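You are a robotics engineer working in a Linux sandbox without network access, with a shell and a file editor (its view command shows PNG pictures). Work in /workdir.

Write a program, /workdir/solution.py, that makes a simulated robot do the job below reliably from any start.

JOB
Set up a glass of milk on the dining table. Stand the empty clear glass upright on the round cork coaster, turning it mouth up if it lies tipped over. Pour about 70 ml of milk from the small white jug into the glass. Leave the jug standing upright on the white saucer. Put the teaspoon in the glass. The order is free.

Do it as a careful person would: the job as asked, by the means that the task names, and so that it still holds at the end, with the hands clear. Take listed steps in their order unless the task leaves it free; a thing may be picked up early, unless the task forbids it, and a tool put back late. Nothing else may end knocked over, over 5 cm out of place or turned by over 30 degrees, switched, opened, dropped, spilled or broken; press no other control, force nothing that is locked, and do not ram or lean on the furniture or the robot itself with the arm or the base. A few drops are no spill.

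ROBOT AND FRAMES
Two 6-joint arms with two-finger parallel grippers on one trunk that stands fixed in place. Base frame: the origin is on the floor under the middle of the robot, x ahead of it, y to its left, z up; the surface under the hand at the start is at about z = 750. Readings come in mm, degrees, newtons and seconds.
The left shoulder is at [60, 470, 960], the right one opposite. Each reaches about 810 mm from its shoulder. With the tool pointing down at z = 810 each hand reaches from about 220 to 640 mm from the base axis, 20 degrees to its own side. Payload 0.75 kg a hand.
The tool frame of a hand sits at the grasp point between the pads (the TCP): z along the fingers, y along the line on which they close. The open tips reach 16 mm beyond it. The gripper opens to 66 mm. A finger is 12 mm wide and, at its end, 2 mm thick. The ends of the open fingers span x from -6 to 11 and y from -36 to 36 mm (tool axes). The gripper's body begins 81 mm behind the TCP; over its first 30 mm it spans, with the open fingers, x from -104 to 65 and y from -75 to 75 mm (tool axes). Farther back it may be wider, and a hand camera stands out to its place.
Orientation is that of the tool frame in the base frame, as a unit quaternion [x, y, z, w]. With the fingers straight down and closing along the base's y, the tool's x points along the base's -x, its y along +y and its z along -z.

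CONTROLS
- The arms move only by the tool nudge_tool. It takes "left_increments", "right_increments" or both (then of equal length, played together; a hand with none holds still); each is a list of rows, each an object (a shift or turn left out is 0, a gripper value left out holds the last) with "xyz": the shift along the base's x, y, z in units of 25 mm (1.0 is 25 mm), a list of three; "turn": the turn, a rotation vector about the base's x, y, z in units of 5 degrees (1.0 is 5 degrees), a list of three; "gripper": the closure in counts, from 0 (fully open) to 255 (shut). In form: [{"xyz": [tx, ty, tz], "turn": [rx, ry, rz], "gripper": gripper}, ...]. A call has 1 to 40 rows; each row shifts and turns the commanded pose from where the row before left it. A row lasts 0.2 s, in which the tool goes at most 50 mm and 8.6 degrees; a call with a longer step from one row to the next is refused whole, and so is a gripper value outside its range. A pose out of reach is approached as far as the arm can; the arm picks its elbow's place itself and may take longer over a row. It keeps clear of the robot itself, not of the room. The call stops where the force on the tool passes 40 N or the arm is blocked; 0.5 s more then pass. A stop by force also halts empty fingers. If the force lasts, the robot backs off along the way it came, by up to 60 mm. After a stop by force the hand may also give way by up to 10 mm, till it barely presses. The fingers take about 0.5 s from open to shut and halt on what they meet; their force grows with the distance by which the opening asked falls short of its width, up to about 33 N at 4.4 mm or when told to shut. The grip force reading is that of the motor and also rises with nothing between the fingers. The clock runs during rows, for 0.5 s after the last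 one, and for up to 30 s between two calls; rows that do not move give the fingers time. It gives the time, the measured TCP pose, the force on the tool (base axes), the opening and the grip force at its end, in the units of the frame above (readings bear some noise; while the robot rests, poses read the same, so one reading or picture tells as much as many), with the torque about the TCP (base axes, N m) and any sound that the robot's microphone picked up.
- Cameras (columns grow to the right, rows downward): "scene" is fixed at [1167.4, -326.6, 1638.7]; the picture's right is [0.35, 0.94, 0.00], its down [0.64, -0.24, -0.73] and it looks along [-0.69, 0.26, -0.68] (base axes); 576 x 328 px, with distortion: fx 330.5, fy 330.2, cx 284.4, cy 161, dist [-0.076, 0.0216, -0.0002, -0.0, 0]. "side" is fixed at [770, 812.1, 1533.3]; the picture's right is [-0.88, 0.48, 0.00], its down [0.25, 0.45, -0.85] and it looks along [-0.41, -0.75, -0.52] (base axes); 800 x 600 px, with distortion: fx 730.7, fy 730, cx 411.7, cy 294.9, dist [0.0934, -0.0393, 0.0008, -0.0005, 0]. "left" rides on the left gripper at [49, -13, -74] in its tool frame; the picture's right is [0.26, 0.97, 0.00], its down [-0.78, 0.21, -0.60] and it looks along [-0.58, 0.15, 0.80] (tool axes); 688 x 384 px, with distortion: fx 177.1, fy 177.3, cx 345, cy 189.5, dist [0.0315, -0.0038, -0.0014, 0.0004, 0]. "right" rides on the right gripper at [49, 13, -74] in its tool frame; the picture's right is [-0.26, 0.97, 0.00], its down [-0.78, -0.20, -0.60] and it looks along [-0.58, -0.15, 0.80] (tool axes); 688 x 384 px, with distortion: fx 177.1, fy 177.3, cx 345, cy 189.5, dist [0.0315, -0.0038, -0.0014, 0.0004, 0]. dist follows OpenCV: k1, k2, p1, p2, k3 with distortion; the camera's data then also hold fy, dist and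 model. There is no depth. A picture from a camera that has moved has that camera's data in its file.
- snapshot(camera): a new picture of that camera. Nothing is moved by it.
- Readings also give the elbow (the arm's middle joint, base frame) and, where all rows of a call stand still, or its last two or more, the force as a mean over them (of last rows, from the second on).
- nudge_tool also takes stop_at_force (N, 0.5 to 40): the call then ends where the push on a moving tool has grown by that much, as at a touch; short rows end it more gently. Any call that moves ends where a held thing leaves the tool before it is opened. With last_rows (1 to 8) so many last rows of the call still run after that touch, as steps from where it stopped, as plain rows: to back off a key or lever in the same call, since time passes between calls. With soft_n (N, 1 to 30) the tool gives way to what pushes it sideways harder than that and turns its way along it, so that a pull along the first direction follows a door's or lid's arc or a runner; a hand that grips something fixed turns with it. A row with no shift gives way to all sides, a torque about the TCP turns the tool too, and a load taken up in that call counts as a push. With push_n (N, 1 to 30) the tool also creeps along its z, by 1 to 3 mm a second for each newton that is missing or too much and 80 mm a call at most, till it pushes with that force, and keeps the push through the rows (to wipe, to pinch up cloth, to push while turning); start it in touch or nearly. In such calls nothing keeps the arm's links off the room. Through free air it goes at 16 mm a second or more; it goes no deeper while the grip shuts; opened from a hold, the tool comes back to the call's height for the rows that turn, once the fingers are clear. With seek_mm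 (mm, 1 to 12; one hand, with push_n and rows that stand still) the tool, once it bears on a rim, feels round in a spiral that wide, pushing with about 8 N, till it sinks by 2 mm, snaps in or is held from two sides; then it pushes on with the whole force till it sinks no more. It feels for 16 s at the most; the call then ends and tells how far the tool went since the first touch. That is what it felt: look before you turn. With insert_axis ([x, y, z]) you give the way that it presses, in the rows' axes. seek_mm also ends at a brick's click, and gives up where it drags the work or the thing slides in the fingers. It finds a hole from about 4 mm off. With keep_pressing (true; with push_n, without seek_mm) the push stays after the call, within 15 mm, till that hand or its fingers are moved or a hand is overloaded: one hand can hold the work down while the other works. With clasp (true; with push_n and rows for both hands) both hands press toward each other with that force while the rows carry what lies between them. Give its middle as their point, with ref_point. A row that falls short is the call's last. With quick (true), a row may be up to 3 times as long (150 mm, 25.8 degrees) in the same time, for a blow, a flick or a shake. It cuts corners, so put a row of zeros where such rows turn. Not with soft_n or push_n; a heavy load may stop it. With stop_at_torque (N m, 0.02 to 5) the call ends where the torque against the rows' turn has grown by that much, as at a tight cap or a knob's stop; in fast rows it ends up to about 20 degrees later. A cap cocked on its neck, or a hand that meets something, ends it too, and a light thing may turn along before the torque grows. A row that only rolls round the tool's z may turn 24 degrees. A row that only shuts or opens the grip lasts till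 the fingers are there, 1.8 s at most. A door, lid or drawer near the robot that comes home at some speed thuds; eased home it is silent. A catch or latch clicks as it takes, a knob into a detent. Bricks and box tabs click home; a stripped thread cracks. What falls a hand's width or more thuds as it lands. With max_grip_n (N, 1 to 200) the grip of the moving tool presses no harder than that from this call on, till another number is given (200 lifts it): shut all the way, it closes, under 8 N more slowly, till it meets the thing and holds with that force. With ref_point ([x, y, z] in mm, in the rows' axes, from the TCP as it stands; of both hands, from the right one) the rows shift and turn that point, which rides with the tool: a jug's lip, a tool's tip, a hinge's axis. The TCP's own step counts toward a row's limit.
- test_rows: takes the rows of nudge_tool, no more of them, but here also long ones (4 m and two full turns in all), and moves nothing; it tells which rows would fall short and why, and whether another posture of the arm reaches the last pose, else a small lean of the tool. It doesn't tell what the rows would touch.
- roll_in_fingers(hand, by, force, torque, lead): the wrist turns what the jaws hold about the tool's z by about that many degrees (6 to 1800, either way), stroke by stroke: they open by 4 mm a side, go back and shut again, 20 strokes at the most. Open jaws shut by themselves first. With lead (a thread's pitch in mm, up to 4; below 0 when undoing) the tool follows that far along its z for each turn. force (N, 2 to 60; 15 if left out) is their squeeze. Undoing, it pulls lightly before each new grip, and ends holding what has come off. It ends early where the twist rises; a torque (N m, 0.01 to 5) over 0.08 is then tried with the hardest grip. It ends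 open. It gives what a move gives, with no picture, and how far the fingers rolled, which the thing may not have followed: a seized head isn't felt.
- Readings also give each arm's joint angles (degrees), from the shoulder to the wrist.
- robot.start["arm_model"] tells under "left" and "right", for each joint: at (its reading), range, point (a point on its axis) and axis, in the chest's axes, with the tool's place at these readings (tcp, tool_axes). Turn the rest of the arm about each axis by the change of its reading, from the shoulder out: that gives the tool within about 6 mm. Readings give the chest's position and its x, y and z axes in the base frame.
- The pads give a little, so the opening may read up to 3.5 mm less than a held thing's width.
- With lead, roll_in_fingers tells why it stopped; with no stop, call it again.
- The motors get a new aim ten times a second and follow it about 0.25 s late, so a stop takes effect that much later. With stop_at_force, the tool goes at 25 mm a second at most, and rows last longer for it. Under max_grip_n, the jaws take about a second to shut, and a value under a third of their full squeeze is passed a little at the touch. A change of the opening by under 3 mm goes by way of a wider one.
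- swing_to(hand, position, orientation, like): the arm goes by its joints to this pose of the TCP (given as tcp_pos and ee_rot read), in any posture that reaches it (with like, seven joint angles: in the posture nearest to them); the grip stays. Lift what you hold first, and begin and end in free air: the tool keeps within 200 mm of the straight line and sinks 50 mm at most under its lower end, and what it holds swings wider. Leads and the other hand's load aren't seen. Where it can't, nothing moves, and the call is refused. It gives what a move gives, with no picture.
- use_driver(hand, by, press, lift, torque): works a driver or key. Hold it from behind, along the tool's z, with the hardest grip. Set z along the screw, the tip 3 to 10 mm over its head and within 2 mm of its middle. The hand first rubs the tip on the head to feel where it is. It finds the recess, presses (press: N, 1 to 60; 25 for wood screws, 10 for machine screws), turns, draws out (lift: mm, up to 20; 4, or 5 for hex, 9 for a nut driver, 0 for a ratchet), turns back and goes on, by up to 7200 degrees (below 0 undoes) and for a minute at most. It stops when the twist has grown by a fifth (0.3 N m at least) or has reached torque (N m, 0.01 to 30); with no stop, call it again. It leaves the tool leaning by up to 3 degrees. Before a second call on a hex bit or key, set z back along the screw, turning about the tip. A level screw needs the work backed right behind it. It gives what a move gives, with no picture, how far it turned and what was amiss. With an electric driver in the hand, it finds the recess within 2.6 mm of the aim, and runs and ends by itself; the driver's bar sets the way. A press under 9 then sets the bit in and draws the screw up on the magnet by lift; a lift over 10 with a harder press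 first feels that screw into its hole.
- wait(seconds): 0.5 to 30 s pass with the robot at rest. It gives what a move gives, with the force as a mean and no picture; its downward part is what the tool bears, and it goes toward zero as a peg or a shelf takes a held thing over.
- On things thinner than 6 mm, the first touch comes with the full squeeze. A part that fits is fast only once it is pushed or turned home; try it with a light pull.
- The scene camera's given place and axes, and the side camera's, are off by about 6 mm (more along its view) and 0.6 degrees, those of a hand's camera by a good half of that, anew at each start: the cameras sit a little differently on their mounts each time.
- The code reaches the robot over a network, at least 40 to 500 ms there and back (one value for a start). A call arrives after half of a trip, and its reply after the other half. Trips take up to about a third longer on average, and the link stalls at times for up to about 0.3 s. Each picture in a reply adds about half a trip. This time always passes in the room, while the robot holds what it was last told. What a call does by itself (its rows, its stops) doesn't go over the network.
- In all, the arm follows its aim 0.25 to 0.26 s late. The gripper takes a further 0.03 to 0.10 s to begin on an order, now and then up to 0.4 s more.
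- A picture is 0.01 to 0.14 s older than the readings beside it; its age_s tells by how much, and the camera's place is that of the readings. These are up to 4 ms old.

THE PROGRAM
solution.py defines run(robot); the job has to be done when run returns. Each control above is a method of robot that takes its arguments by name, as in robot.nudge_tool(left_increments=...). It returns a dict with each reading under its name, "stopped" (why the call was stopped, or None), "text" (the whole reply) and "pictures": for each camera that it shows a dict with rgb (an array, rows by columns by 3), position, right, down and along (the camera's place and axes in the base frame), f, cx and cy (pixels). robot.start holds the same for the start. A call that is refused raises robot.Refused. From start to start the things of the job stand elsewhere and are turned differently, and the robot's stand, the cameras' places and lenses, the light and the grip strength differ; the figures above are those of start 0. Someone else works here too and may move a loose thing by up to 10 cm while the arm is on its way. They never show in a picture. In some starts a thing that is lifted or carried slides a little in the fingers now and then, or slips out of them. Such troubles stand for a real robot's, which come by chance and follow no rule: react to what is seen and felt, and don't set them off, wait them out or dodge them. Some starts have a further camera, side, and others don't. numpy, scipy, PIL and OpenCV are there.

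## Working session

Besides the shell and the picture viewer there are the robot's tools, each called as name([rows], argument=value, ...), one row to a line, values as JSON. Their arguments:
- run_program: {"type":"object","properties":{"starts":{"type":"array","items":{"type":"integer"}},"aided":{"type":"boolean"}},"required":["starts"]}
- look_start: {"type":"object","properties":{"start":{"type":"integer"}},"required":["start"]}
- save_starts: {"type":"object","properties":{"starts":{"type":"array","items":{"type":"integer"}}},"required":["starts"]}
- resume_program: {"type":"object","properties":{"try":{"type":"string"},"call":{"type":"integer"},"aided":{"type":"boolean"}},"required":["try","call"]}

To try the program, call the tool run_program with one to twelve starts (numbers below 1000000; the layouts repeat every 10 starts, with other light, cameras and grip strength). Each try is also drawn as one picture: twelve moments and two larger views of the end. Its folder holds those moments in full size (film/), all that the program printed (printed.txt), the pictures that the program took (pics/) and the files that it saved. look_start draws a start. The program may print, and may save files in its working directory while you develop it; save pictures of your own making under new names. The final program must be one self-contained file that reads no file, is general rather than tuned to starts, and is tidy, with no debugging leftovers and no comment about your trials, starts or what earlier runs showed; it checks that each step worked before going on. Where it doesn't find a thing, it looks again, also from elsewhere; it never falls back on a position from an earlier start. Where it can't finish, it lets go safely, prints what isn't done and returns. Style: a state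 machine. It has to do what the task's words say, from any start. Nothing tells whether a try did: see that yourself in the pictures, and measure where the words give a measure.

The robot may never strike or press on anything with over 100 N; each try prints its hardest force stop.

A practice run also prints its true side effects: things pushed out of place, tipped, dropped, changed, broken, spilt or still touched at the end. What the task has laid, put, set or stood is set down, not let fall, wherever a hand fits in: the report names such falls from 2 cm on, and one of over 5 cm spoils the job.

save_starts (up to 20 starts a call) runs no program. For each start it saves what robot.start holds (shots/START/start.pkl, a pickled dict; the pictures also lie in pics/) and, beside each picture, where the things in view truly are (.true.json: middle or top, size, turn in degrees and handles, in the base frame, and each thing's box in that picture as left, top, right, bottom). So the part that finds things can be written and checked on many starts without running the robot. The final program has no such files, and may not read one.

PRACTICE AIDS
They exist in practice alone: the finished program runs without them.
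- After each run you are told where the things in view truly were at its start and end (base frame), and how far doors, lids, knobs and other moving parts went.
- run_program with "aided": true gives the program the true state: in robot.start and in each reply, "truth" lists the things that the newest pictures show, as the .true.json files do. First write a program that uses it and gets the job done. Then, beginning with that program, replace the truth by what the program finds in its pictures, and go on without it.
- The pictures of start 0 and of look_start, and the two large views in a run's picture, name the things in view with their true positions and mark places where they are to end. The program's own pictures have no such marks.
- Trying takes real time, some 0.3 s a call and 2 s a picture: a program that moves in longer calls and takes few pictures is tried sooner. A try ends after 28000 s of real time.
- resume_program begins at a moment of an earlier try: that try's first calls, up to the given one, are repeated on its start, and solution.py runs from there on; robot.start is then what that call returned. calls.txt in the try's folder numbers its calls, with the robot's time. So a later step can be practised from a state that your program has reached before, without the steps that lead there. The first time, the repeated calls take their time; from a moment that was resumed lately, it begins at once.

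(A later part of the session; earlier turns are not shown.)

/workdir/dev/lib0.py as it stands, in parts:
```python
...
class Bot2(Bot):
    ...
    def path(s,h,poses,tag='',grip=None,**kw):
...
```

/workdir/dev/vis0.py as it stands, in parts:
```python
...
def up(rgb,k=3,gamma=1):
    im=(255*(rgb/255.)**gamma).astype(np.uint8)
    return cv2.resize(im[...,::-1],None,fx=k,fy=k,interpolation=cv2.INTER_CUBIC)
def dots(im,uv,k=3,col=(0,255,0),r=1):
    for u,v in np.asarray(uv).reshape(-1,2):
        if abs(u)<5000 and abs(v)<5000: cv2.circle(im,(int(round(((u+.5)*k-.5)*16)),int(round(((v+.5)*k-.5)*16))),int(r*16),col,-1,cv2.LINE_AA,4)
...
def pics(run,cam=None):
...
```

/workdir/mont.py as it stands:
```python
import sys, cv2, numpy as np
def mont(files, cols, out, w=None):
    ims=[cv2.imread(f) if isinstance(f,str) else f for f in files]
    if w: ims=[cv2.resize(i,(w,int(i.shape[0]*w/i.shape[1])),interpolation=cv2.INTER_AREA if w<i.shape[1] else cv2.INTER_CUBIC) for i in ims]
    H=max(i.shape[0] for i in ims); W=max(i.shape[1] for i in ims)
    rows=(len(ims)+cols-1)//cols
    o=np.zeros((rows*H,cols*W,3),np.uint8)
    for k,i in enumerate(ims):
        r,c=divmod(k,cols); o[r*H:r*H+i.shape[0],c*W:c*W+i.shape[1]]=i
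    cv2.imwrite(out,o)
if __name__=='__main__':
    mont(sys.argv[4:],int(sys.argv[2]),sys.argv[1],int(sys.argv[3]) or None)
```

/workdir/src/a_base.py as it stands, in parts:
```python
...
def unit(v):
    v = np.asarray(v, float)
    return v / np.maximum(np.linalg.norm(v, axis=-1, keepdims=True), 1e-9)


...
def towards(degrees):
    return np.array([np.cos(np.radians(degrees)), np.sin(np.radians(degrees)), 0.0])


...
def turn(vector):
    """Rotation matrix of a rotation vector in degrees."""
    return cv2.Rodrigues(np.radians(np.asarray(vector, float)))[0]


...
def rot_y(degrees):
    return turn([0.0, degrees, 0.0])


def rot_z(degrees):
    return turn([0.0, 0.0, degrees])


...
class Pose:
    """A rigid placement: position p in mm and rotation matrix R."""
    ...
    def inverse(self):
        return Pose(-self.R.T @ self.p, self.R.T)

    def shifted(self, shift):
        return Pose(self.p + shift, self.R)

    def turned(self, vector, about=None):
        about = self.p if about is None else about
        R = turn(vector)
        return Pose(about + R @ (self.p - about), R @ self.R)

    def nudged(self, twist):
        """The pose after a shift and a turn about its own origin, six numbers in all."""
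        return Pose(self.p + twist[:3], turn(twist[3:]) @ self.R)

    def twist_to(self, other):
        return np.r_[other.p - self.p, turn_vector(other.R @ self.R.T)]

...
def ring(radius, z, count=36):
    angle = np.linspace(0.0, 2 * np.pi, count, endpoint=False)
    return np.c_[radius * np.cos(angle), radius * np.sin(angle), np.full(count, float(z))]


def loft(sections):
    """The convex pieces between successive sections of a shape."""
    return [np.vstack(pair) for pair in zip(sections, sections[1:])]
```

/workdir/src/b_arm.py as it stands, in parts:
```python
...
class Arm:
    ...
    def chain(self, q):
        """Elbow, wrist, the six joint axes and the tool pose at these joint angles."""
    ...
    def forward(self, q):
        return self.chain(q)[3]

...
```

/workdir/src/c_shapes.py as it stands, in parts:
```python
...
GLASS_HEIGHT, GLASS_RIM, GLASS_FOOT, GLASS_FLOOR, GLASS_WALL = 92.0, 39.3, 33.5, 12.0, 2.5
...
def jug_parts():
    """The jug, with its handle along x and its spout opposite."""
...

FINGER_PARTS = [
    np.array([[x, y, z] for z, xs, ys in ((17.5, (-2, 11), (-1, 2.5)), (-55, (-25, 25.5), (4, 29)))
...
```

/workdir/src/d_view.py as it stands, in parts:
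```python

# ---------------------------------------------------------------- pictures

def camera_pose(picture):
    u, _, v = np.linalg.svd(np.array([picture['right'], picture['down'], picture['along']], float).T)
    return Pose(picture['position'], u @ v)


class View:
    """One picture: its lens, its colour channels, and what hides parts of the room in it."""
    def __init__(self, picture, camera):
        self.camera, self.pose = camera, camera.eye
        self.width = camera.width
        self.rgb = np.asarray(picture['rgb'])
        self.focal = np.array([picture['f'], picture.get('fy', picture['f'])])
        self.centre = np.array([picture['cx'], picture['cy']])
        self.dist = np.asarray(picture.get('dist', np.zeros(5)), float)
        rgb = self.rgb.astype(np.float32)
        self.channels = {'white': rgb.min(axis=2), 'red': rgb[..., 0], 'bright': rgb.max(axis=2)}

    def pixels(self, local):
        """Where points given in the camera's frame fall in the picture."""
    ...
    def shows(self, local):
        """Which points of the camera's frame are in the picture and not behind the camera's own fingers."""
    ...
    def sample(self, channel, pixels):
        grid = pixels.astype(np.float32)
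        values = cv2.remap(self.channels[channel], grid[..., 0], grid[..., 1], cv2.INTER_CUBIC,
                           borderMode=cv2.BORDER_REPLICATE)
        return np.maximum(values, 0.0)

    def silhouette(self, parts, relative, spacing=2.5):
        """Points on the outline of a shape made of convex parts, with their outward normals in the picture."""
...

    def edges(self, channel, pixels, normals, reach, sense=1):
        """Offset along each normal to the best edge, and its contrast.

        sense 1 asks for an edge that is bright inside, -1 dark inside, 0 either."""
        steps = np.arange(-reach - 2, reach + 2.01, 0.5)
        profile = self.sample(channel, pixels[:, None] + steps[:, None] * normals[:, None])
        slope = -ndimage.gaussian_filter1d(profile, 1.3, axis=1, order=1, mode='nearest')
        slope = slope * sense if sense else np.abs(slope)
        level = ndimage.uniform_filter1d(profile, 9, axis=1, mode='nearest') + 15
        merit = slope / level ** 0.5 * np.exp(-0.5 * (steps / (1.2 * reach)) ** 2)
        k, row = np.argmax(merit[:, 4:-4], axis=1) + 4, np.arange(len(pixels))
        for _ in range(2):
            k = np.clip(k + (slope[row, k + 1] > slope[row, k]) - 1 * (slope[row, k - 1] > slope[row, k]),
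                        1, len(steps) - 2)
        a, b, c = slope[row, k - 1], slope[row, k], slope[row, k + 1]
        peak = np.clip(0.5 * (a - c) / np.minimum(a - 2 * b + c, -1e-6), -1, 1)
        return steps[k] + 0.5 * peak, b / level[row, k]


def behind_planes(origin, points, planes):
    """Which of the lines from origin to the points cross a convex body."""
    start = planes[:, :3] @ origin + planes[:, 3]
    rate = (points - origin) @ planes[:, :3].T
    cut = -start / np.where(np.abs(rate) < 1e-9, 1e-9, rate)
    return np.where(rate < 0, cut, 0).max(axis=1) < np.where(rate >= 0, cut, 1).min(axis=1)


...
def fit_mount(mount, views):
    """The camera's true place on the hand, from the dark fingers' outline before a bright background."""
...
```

View /workdir/viz/b.png

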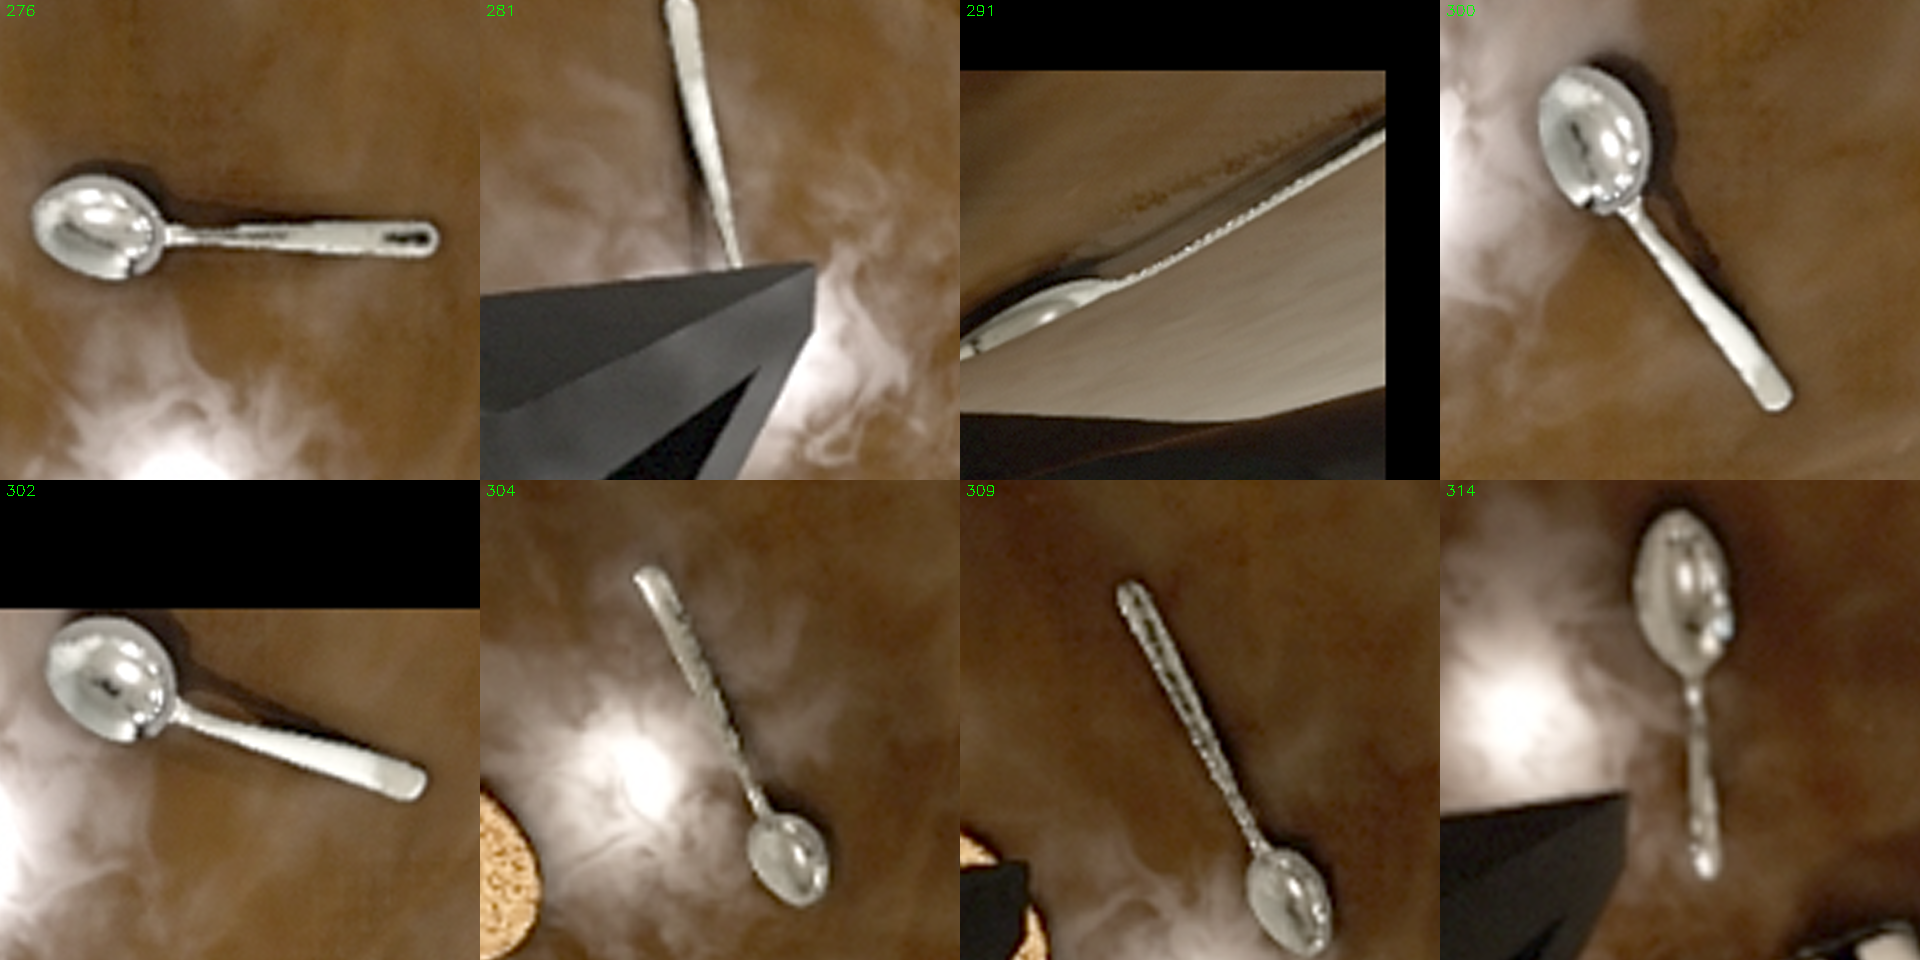

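View /workdir/viz/a.png

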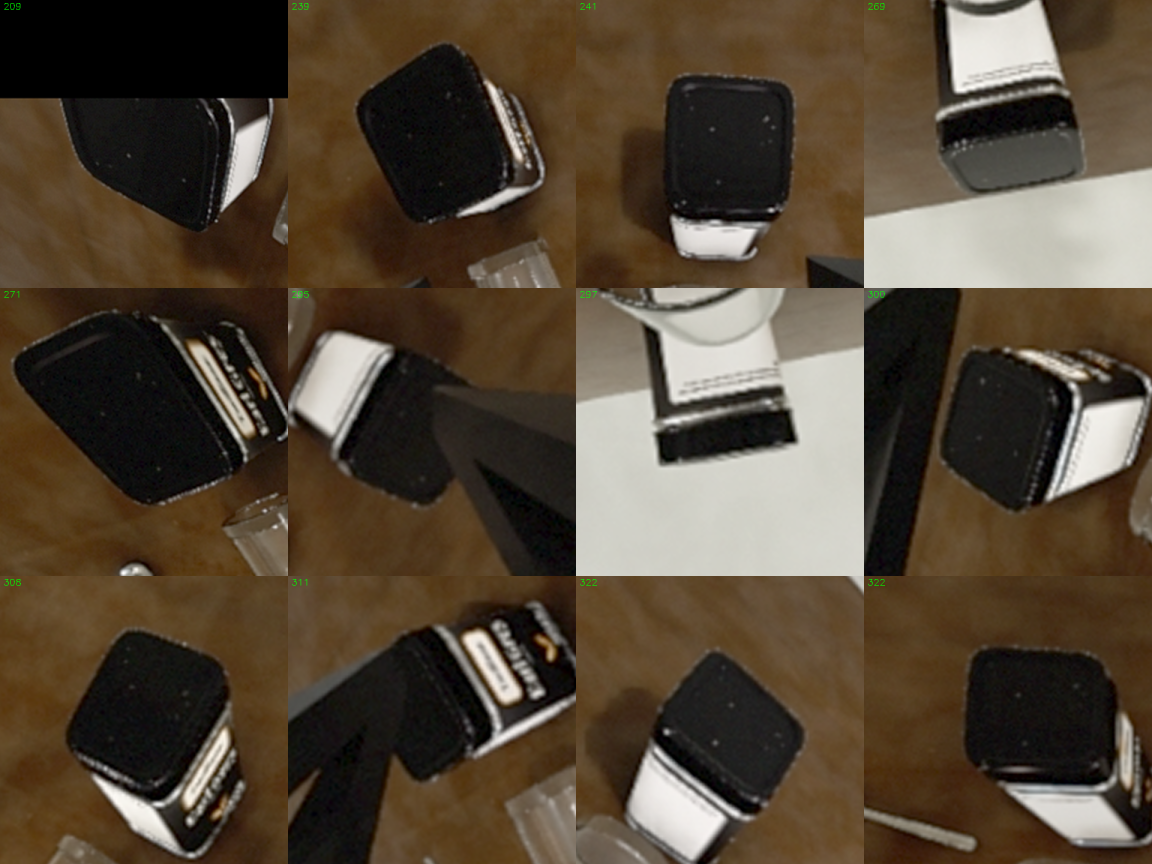

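```bash
cd /workdir; python - <<'E'
import re
s=open('src/d_view.py').read()
s=s.replace("""        self.channels = {'white': rgb.min(axis=2), 'red': rgb[..., 0], 'bright': rgb.max(axis=2)}
""","""        self.channels = {'white': rgb.min(axis=2), 'red': rgb[..., 0],
                         'plain': 100 * (rgb[..., 2] + 6) / (np.maximum(rgb[..., 0], rgb[..., 2]) + 6)}
""")
a=s.index("    def edges("); b=s.index("def behind_planes")
s=s[:a]+'''    def edges(self, channel, pixels, normals, reach, line=False):
        """Offset along each normal to the best edge that is bright inside, or dark line, and its contrast."""
        steps = np.arange(-reach - 2, reach + 2.01, 0.5)
        profile = self.sample(channel, pixels[:, None] + steps[:, None] * normals[:, None])
        if line:
            answer = 2.5 * ndimage.gaussian_filter1d(profile, 2.0, axis=1, order=2, mode='nearest')
        else:
            answer = -ndimage.gaussian_filter1d(profile, 1.3, axis=1, order=1, mode='nearest')
        level = ndimage.uniform_filter1d(profile, 9, axis=1, mode='nearest') + 15
        merit = answer / level ** 0.5 * np.exp(-0.5 * (steps / (1.2 * reach)) ** 2)
        k, row = np.argmax(merit[:, 4:-4], axis=1) + 4, np.arange(len(pixels))
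        for _ in range(2):
            climb = 1 * (answer[row, k + 1] > answer[row, k]) - 1 * (answer[row, k - 1] > answer[row, k])
            k = np.clip(k + climb, 1, len(steps) - 2)
        a, b, c = answer[row, k - 1], answer[row, k], answer[row, k + 1]
        peak = np.clip(0.5 * (a - c) / np.minimum(a - 2 * b + c, -1e-6), -1, 1)
        return steps[k] + 0.5 * peak, b / level[row, k]


'''+s[b:]
open('src/d_view.py','w').write(s)
s=open('src/c_shapes.py').read()
s=s.replace("FINGER_PARTS = [",'''def spoon_parts(m=(49, 21, 14.5, 9, 0.0, 7, 2.5, 3.2, 4.4, 5.4, 5.2, 3, 11, 13, 11, 7, 4, 3, 2)):
    """The teaspoon as it lies, with its bowl towards x."""
    edge = ring(1.0, 0.0, 20) * [m[1], m[2], 0] + [m[0], 0, m[3]]
    edge[:, 2] += m[4] * (edge[:, 0] - m[0])
    bowl = np.vstack([edge, (edge - [m[0], 0, m[3]]) * 0.6 + [m[0], 0, m[3] - 0.75 * m[5]]])
    stations = zip((29, 10, -20, -50, -66, -70), m[6:12], m[12:18])
    return [bowl] + loft([np.array([[x, y, h] for y in (-w, w) for h in (z - m[18], z)]) for x, w, z in stations])


def tin_parts(m=(37, 38, 12, 116)):
    """The tea tin, a square box with round corners."""
    corner = ring(m[2], 0.0, 16) @ rot_z(11.25).T
    return loft([corner + np.sign(corner) * (half - m[2]) + z * UP for half, z in ((m[0], 0), (m[1], m[3]))])


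FINGER_PARTS = [''')
open('src/c_shapes.py','w').write(s)
E
cat > src/e_belief.py <<'E'


# ---------------------------------------------------------------- things, and the estimate of where they are

def cross_matrix(v):
    return np.array([[0, -v[2], v[1]], [v[2], 0, -v[0]], [-v[1], v[0], 0]])


def carried(offset):
    """How a twist about one point reads at another point, offset from it."""
    matrix = np.eye(6)
    matrix[:3, 3:] = -np.radians(cross_matrix(offset))
    return matrix


class Thing:
    """An object with a known shape. It rests in the room, or rides in the frame of the hand that holds it."""

    size = 6

    def __init__(self, name, parts, channel, contrast):
        self.name, self.parts, self.channel, self.contrast = name, parts, channel, contrast
        self.place, self.holder = None, None
        self.corners = np.vstack(parts)
        self.planes = ConvexHull(self.corners).equations
        self.middle = (self.corners.min(axis=0) + self.corners.max(axis=0)) / 2
        self.opaque = True

    @property
    def pose(self):
        return self.holder.pose @ self.place if self.holder else self.place

    def links(self):
        """How errors in the estimate of each item move this thing."""
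        if not self.holder:
            return [(self, np.eye(6))]
        tool = self.holder.pose
        (hand, matrix), = self.holder.links()
        return [(self, np.kron(np.eye(2), tool.R)), (hand, carried(self.pose.p - tool.p) @ matrix)]

    def correct(self, twist):
        self.place = self.place.nudged(twist)

    def marks(self, view, relative):
        """Sets of points of the thing to look for, each with its normals and whether it is a dark line."""
        return [view.silhouette(self.parts, relative) + (False,)]


class Glass(Thing):
    """The glass shows as a pale veil, and its rim as a dark line when seen from the mouth's side."""

    def __init__(self):
        super().__init__('glass', loft([ring(GLASS_FOOT, 0, 48), ring(GLASS_RIM, GLASS_HEIGHT, 48)]), 'white', 0.035)
        self.opaque = False

    def marks(self, view, relative):
        points, normals = view.silhouette(self.parts, relative)
        eye = relative.inverse().p - GLASS_HEIGHT * UP
        if unit(eye)[2] < 0.3:
            return [(points, normals, False)]
        rim = view.silhouette([ring(GLASS_RIM - GLASS_WALL / 2, GLASS_HEIGHT, 48)], relative)
        below = points[:, 2] < GLASS_HEIGHT - 2
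        return [(points[below], normals[below], False), rim + (True,)]


class Sighting:
    """The outcome of fitting things to one picture."""

    def __init__(self, view, things):
        self.view, self.things = view, things
        self.twists = np.zeros(6 + 6 * len(things))
        self.information = np.zeros((len(self.twists),) * 2)
        self.pull = np.zeros(len(self.twists))
        self.match = {thing: 0.0 for thing in things}
        self.count = {thing: 0 for thing in things}
        self.shown = {thing: 0.0 for thing in things}


class Belief:
    """One Gaussian estimate of the hands' reading errors and the places of all things."""

    def __init__(self, items):
        ends = np.cumsum([item.size for item in items])
        self.slots = {item: slice(end - item.size, end) for item, end in zip(items, ends)}
        self.cov = np.zeros((ends[-1], ends[-1]))

    def restart(self, item, spread):
        """Forgets what ties the item to the others and gives it this spread."""
        slot = self.slots[item]
        self.cov[slot, :] = self.cov[:, slot] = 0.0
        self.loosen(item, spread)

    def loosen(self, item, spread, keep=1.0):
        slot = self.slots[item]
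        self.cov[slot, :] *= np.reshape(keep, (-1, 1))
        self.cov[:, slot] *= keep
        self.cov[slot, slot] += np.diag(np.square(spread))

    def mapping(self, items):
        matrix = np.zeros((6 * len(items), len(self.cov)))
        for k, item in enumerate(items):
            for owner, block in item.links():
                matrix[6 * k:6 * k + 6, self.slots[owner]] += block
        return matrix

    def fit(self, view, things, reaches, screens=()):
        """Fits the things' outlines to the picture from coarse to fine, without changing the estimate."""
        sighting = Sighting(view, things)
        mapping = self.mapping([view.camera] + things)
        prior = mapping @ self.cov @ mapping.T
        for reach in reaches:
            start = sighting.twists
            rows, misses, owners = self.measure(sighting, reach, screens)
            for _ in range(4):
                left = misses + rows @ (sighting.twists - start)
                weight = 1 / (1 + (left / max(0.6, reach / 5)) ** 2) / max(1.5, reach / 2) ** 2
                sighting.information = rows.T @ (rows * weight[:, None])
                sighting.pull = sighting.information @ start - rows.T @ (weight * misses)
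                sighting.twists = prior @ np.linalg.solve(np.eye(len(prior)) + sighting.information @ prior,
                                                          sighting.pull)
        close = np.abs(misses + rows @ (sighting.twists - start)) < 1.0
        for k, thing in enumerate(things):
            sighting.match[thing] = close[owners == k].sum() / max(sighting.count[thing], 1)
        return sighting

    @staticmethod
    def measure(sighting, reach, screens):
        """Each found edge's miss in pixels and how it changes with the camera's and the things' twists."""
        view, twists = sighting.view, sighting.twists
        pivot = view.camera.pose.p
        eye = view.pose.turned(twists[3:6], pivot).shifted(twists[:3])
        back = eye.inverse()
        rows, misses, owners = [np.zeros((0, len(twists)))], [np.zeros(0)], [np.zeros(0)]
        for k, thing in enumerate(sighting.things):
            pose = thing.pose.nudged(twists[6 * k + 6:6 * k + 12])
            sighting.count[thing], whole = 0, 0
            for points, normals, line in thing.marks(view, back @ pose):
                points, whole = pose(points), whole + len(points)
                seen = view.shows(back(points))
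                for screen in screens:
                    if screen is not thing and screen.opaque:
                        inside = screen.pose.inverse()
                        seen[seen] = ~behind_planes(inside(eye.p), inside(points[seen] + 4 * UP), screen.planes)
                sighting.count[thing] += seen.sum()
                if not seen.any():
                    continue
                points, normals = points[seen], normals[seen]
                pixels = view.pixels(back(points))
                offset, contrast = view.edges(thing.channel, pixels, normals, reach, line)
                slope = np.stack([((view.pixels(back(points + 0.1 * axis)) - pixels) * normals).sum(axis=1) / 0.1
                                  for axis in np.eye(3)], axis=1)
                block = np.zeros((len(points), len(twists)))
                block[:, :6] = -np.c_[slope, np.radians(np.cross(points - pivot, slope))]
                block[:, 6 * k + 6:6 * k + 12] = np.c_[slope, np.radians(np.cross(points - pose.p, slope))]
                found = contrast > thing.contrast
                rows.append(block[found])
                misses.append(-offset[found])
                owners.append(np.full(found.sum(), k))
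            sighting.shown[thing] = sighting.count[thing] / max(whole, 1)
        return np.vstack(rows), np.concatenate(misses), np.concatenate(owners)

    def accept(self, sighting):
        mapping = self.mapping([sighting.view.camera] + sighting.things)
        shared = self.cov @ mapping.T
        gain = shared @ np.linalg.inv(np.eye(len(mapping)) + sighting.information @ mapping @ shared)
        self.cov -= gain @ sighting.information @ shared.T
        self.cov = (self.cov + self.cov.T) / 2
        change = gain @ sighting.pull
        for item, slot in self.slots.items():
            if change[slot].any():
                item.correct(change[slot])
        sighting.view.pose = sighting.view.camera.eye


class Hand(Arm):
    """An arm whose readings are corrected by what its camera has seen.

    The correction is made of joint offsets, a fixed offset of the tool, and a rest that fades with travel."""

    size = 18
    PASSING = np.array([1.8, 1.8, 1.8, 0.3, 0.3, 0.3])
    SPREAD = np.r_[[2.0] * 6, [4.0] * 3, [1.5] * 3, PASSING]

    def __init__(self, robot, side):
        super().__init__(robot, side)
        self.errors = np.zeros(self.size)
        self.given_mount = self.reading.inverse() @ camera_pose(robot.start['pictures'][side])
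        self.mount = self.given_mount
        self.last_look, self.load = self.reading, None

    def true_pose(self, q):
        e = self.errors
        return (self.forward(q + e[:6]) @ Pose(e[6:9], turn(e[9:12]))).nudged(e[12:])

    def solve(self, pose):
        """The joint readings at which the tool truly has this pose."""
        e = self.errors
        return self.joints(pose.nudged(-e[12:]) @ Pose(e[6:9], turn(e[9:12])).inverse()) - e[:6]

    @property
    def pose(self):
        return self.true_pose(self.q)

    @property
    def eye(self):
        return self.pose @ self.mount

    def links(self):
        elbow, wrist, axes, tool = self.chain(self.q + self.errors[:6])
        origins = np.array([self.shoulder, self.shoulder, elbow, wrist, wrist, wrist])
        joints = np.c_[np.radians(np.cross(axes, tool.p - origins)), axes].T
        return [(self, np.hstack([joints, np.kron(np.eye(2), tool.R), np.eye(6)]))]

    def correct(self, change):
        self.errors += change

    def photograph(self, belief):
        picture = self.robot.snapshot(camera=self.side)['pictures'][self.side]
        self.reading = camera_pose(picture) @ self.given_mount.inverse()
        self.q = self.joints(self.reading)
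        length, angle = self.last_look.gap(self.reading)
        keep = np.exp(-0.08 - length / 400 - angle / 90)
        self.errors[12:] *= keep
        belief.loosen(self, np.r_[np.zeros(12), self.PASSING * np.sqrt(1 - keep ** 2)], np.r_[np.ones(12), [keep] * 6])
        self.last_look = self.reading
        return View(picture, self)
E
cat > dev/off.py <<'E'
import sys; sys.path[:0]=['/workdir/dev','/workdir']
import glob,pickle
for f in sorted(glob.glob('/workdir/src/[a-y]_*.py')): exec(compile(open(f).read(),f,'exec'))
from vis0 import up,dots,pics
from mont import mont
np.set_printoptions(suppress=True,linewidth=220,precision=2)
class Fake:
    Refused=RuntimeError
    def __init__(s,start): s.start=start
    def snapshot(s,camera): return {'pictures':{camera:s.next}}
def lying(c,hd):
    R=rot_z(hd)@rot_y(90-np.degrees(np.arctan((GLASS_RIM-GLASS_FOOT)/92))); p=np.array([c[0],c[1],0.])-46*R[:,2]; p[2]=750+GLASS_FOOT*abs(R[2,0]); return Pose(p,R)
def true_poses(T):
    T={t['name']:t for t in T[::-1]}; o={}
    if 'milk jug' in T: j=T['milk jug']; o['jug']=Pose(np.r_[j['centre'][:2],j['centre'][2]-50]-18.1*towards(j['yaw']),rot_z(j['yaw']))
    for n in('saucer','coaster'):
        if n in T: o[n]=Pose(np.r_[T[n]['top'][:2],750])
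    if 'teaspoon' in T: t=T['teaspoon']; o['spoon']=Pose(np.r_[t['centre'][:2],750],rot_z(t['yaw']))
    if 'lid' in T: o['tin']=Pose(np.r_[T['lid']['centre'][:2],750],rot_z(T['lid']['yaw']))
    if 'tumbler' in T: g=T['tumbler']; o['glass']=lying(g['centre'],180) if g['tilt']>45 else Pose(np.r_[g['centre'][:2],g['centre'][2]-46])
    return o
def make_things():
    return [Thing('saucer',loft([ring(73.8,16.3,48),ring(75.3,18.3,48)]),'white',.06),Thing('coaster',loft([ring(49.2,0,48),ring(49.2,6,48)]),'red',.06),Thing('jug',jug_parts(),'white',.06),Glass(),Thing('spoon',spoon_parts(),'white',.06),Thing('tin',tin_parts(),'plain',.04)]
def overlay(view,things,k=2,gamma=.7):
    im=up(view.rgb,k,gamma)
    for t in things:
        if t.place is None: continue
        rel=view.pose.inverse()@t.pose
        for X,N,line in t.marks(view,rel):
            if len(X): c=rel(X); dots(im,view.pixels(c[view.shows(c)]),k,(0,0,255) if line else (0,255,0),.7)
    return im
E
cat > dev/t2.py <<'E'
from off import *
OUT=[]
for run in ['005_start1','005_start24','005_start36']:
    L=pickle.load(open('/workdir/runs/'+run+'/log.pkl','rb')); R=Fake(L[0][1]); H={s:Hand(R,s) for s in('left','right')}; TH=make_things(); B=Belief(list(H.values())+TH)
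    P=pics('/workdir/runs/'+run,['left','right']); tp=true_poses(R.start['truth'])
    for h in H.values():
        B.restart(h,h.SPREAD); V=[]
        for p in [p for p in P if p['cam']==h.side and p['tag']=='cal'][:3:2]: h.width=p['read'][h.side+'_gripper_width']; V.append(View(p,h))
        t=time.time(); h.mount,q=fit_mount(h.mount,V); print(h.side,h.given_mount.twist_to(h.mount),q,time.time()-t); h.width=66
    for t in TH: t.place=tp[t.name]; B.restart(t,[4,4,0,0,0,0 if t.name in('saucer','coaster') else 15 if t.name=='glass' else 3])
    ims=[]; t0=time.time()
    for p in P:
        if p['tag']=='cal': continue
        h=H[p['cam']]; R.next=p; v=h.photograph(B); s=B.fit(v,TH,(20,14,8,4,2,2) if len(ims)<3 or not h.errors.any() else (8,4,2,2),TH); B.accept(s)
        if run[-1]=='4': print(h.side[0],s.twists[:6],' '.join('%s %d %.2f'%(t.name,s.count[t],s.match[t]) for t in TH))
        ims.append(overlay(v,TH)); OUT.append((run,p,h.mount,h.eye,h.pose,{t.name:(s.count[t],s.match[t]) for t in TH}))
    print(time.time()-t0)
    for t in TH: print(t.name,tp[t.name].twist_to(t.pose))
    for h in H.values(): print(h.errors)
    OUT.append((run,{t.name:t.pose for t in TH}))
    if run[-1]=='4': mont([ims[i] for i in (4,6,7,19)],2,'/workdir/viz/a.png')
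pickle.dump([[ (x.p,x.R) if isinstance(x,Pose) else {k:(v.p,v.R) if isinstance(v,Pose) else v for k,v in x.items()} if isinstance(x,dict) else x for x in o] for o in OUT],open('/workdir/dev/t2.pkl','wb'))
E
cd dev; python t2.py
```

```text
left [ 2.73  3.51 -3.71 -0.29  0.49 -0.37] 0.9710144927536232 0.2442607879638672
right [-0.64 -0.64  0.56  0.33  0.1   0.55] 0.4492753623188406 0.11999893188476562
3.36311936378479
saucer [3.34 3.05 0.   0.   0.   0.  ]
coaster [-0.49  2.55  0.    0.    0.    0.  ]
jug [1.6  1.83 0.   0.   0.   0.17]
glass [-0.27  3.6   0.   -0.    0.   -0.45]
spoon [-1.4   3.55  0.    0.    0.    1.11]
tin [0.26 3.28 0.   0.   0.   0.84]
[ 0.98  0.79 -0.61 -0.15  2.74  2.38 -1.78 -0.64  0.34 -0.   -0.18  1.34  0.88  1.08  0.98  0.06 -0.04 -0.04]
[-0.09 -0.26  0.29  1.05 -0.86 -0.24 -3.27 -1.52  4.97 -0.48 -0.38 -0.13 -0.01  0.04 -0.82  0.14 -0.03  0.03]
left [ 1.62  0.15 -0.75  0.09  0.28 -0.15] 0.9855072463768116 0.1692512035369873
right [ 1.28  2.98 -5.76 -0.17  0.16 -0.16] 0.9782608695652174 0.1606457233428955
r [ 2.58  1.41 -3.46 -0.49 -2.18  0.62] saucer 35 1.00 coaster 65 1.00 jug 132 0.99 glass 46 0.76 spoon 56 0.91 tin 33 0.48
l [ 4.54 -0.24 -1.32  0.67 -1.36  1.41] saucer 0 0.00 coaster 34 0.62 jug 0 0.00 glass 98 0.70 spoon 58 0.76 tin 61 0.84
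r [-0.73  0.02 -1.37  0.71 -0.34  0.58] saucer 0 0.00 coaster 51 1.00 jug 183 0.86 glass 62 0.66 spoon 60 0.70 tin 78 0.79
r [ 0.16 -0.11 -1.38  0.4   0.03  0.12] saucer 44 1.00 coaster 32 0.94 jug 104 0.94 glass 62 0.55 spoon 34 0.85 tin 35 0.66
r [-1.23  0.1  -0.51 -0.12  0.06 -0.16] saucer 68 1.00 coaster 39 1.00 jug 63 0.40 glass 52 0.56 spoon 102 0.44 tin 90 0.62
r [-0.51 -1.25  0.02  0.02 -0.37  0.21] saucer 78 1.00 coaster 36 1.00 jug 128 0.98 glass 57 0.79 spoon 40 0.93 tin 88 0.44
r [-0.56  0.5   0.13  0.12 -0.15 -0.05] saucer 37 1.00 coaster 69 1.00 jug 225 0.97 glass 83 0.66 spoon 40 0.53 tin 114 0.68
r [-0.72 -0.39  0.02 -0.12 -0.03 -0.08] saucer 0 0.00 coaster 76 0.96 jug 279 0.97 glass 95 0.65 spoon 71 0.75 tin 74 0.53
r [ 1.16 -1.27 -0.24  0.   -0.07 -0.03] saucer 198 1.00 coaster 36 0.97 jug 163 0.97 glass 52 0.69 spoon 35 0.86 tin 41 0.41
r [0.79 0.19 0.22 0.18 0.15 0.12] saucer 127 1.00 coaster 61 1.00 jug 176 1.00 glass 51 0.88 spoon 45 0.84 tin 0 0.00
r [ 0.04  0.84  0.1  -0.08 -0.01 -0.05] saucer 147 1.00 coaster 50 1.00 jug 172 0.98 glass 43 0.86 spoon 55 0.55 tin 0 0.00
r [-0.64 -0.39  0.17  0.05 -0.09  0.06] saucer 109 0.97 coaster 0 0.00 jug 99 1.00 glass 52 0.79 spoon 36 0.92 tin 79 0.49
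r [ 0.02  1.2   0.41 -0.16 -0.15  0.37] saucer 0 0.00 coaster 23 0.96 jug 239 0.94 glass 112 0.78 spoon 38 0.87 tin 109 0.83
r [-0.59  0.15 -0.87  0.01  0.03 -0.06] saucer 69 1.00 coaster 50 0.86 jug 127 0.83 glass 68 0.87 spoon 41 0.85 tin 67 0.76
r [-0.07 -0.49  0.42  0.08 -0.09 -0.07] saucer 100 1.00 coaster 42 1.00 jug 151 0.97 glass 3 1.00 spoon 0 0.00 tin 71 0.38
r [ 0.26 -0.3  -0.87  0.03  0.02  0.05] saucer 45 1.00 coaster 40 0.97 jug 187 0.99 glass 32 0.88 spoon 39 0.92 tin 57 0.67
r [-0.65  0.37  1.26  0.04 -0.3   0.08] saucer 125 1.00 coaster 51 0.96 jug 125 0.94 glass 77 0.75 spoon 0 0.00 tin 117 0.73
r [ 0.46 -0.31 -1.18  0.13 -0.08 -0.01] saucer 51 1.00 coaster 81 0.99 jug 100 0.96 glass 64 0.75 spoon 71 0.46 tin 27 0.33
l [ 3.28  0.4  -5.66  0.81  0.63  0.37] saucer 29 1.00 coaster 52 0.83 jug 96 0.82 glass 23 0.65 spoon 91 0.55 tin 0 0.00
l [-1.29 -2.97  2.72 -0.09  0.02 -0.66] saucer 42 0.98 coaster 44 0.80 jug 56 0.96 glass 62 0.44 spoon 56 0.43 tin 94 0.61
l [-0.41  0.82 -1.05 -0.    0.37  0.28] saucer 40 0.75 coaster 21 1.00 jug 89 0.97 glass 54 0.83 spoon 26 0.35 tin 65 0.68
l [-0.01 -0.42  0.72  0.06 -0.17  0.1 ] saucer 30 1.00 coaster 3 1.00 jug 35 0.20 glass 46 0.67 spoon 66 0.56 tin 53 0.58
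l [-0.15  0.43 -0.23  0.15 -0.01  0.2 ] saucer 46 0.87 coaster 9 1.00 jug 62 1.00 glass 68 0.85 spoon 102 0.54 tin 53 0.72
l [-0.52 -0.79 -0.4   0.1   0.04 -0.04] saucer 31 1.00 coaster 41 0.95 jug 73 0.51 glass 45 0.82 spoon 63 0.67 tin 27 0.89
l [-0.9   0.48 -1.46  0.23  0.23  0.23] saucer 78 0.97 coaster 70 1.00 jug 80 0.89 glass 91 0.69 spoon 4 0.00 tin 72 0.51
l [-1.    1.92  0.57  0.11  0.06  0.17] saucer 100 1.00 coaster 100 1.00 jug 148 0.86 glass 105 0.72 spoon 0 0.00 tin 54 0.57
l [ 0.94 -0.71  0.18  0.1  -0.23  0.03] saucer 0 0.00 coaster 37 1.00 jug 75 0.59 glass 0 0.00 spoon 64 0.69 tin 0 0.00
l [-1.08  0.64  0.09  0.13  0.07  0.11] saucer 37 1.00 coaster 68 0.68 jug 57 0.95 glass 59 0.80 spoon 107 0.47 tin 67 0.67
l [ 0.16  0.23 -0.31  0.08 -0.01  0.04] saucer 40 1.00 coaster 31 0.97 jug 49 0.98 glass 62 0.63 spoon 56 0.84 tin 59 0.47
l [-0.14  1.06 -0.3   0.27 -0.03  0.14] saucer 40 1.00 coaster 44 1.00 jug 130 0.80 glass 94 0.56 spoon 0 0.00 tin 61 0.43
l [ 0.22  0.36 -0.31  0.22 -0.02  0.02] saucer 22 1.00 coaster 50 0.86 jug 20 1.00 glass 48 0.50 spoon 62 0.74 tin 70 0.49
l [-0.12 -0.86 -0.1  -0.03 -0.37 -0.28] saucer 35 0.91 coaster 24 0.92 jug 0 0.00 glass 17 0.82 spoon 115 0.27 tin 61 0.72
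l [-0.29  0.88  0.95  0.04  0.08  0.19] saucer 26 1.00 coaster 69 0.80 jug 138 0.68 glass 44 0.52 spoon 64 0.86 tin 34 0.74
l [-0.48 -0.31 -0.37  0.12 -0.04  0.08] saucer 36 1.00 coaster 59 0.73 jug 41 0.61 glass 58 0.86 spoon 102 0.50 tin 42 0.60
3.183189630508423
saucer [3.34 1.23 0.   0.   0.   0.  ]
coaster [2.49 1.25 0.   0.   0.   0.  ]
jug [ 2.27  1.11  0.    0.    0.   -0.05]
glass [ 1.07  1.38  0.    0.   -0.   -0.67]
spoon [ 3.38  0.87  0.    0.    0.   -0.84]
tin [ 1.1   0.9   0.    0.    0.   -0.32]
[-0.13  0.25 -0.16  0.54 -0.51 -1.31 -0.87 -0.28  1.36 -0.12 -0.54 -0.73 -0.55 -0.1  -0.1   0.11 -0.03  0.12]
[ 0.78  0.1  -0.04 -1.56 -1.06 -0.33 -1.46 -0.36  1.01  0.39 -0.44 -0.19  0.1  -0.12 -0.71  0.14 -0.16  0.09]
left [ 4.47 -1.03 -1.62  0.41  0.15  0.28] 0.9492753623188406 0.22200584411621094
right [-1.08 -1.4   1.1  -0.24  0.18  0.09] 0.8913043478260869 0.17028141021728516Traceback (most recent call last):
  File "/workdir/dev/t2.py", line 10, in <module>
    for t in TH: t.place=tp[t.name]; B.restart(t,[4,4,0,0,0,0 if t.name in('saucer','coaster') else 15 if t.name=='glass' else 3])
                         ~~^^^^^^^^
KeyError: 'tin'
```

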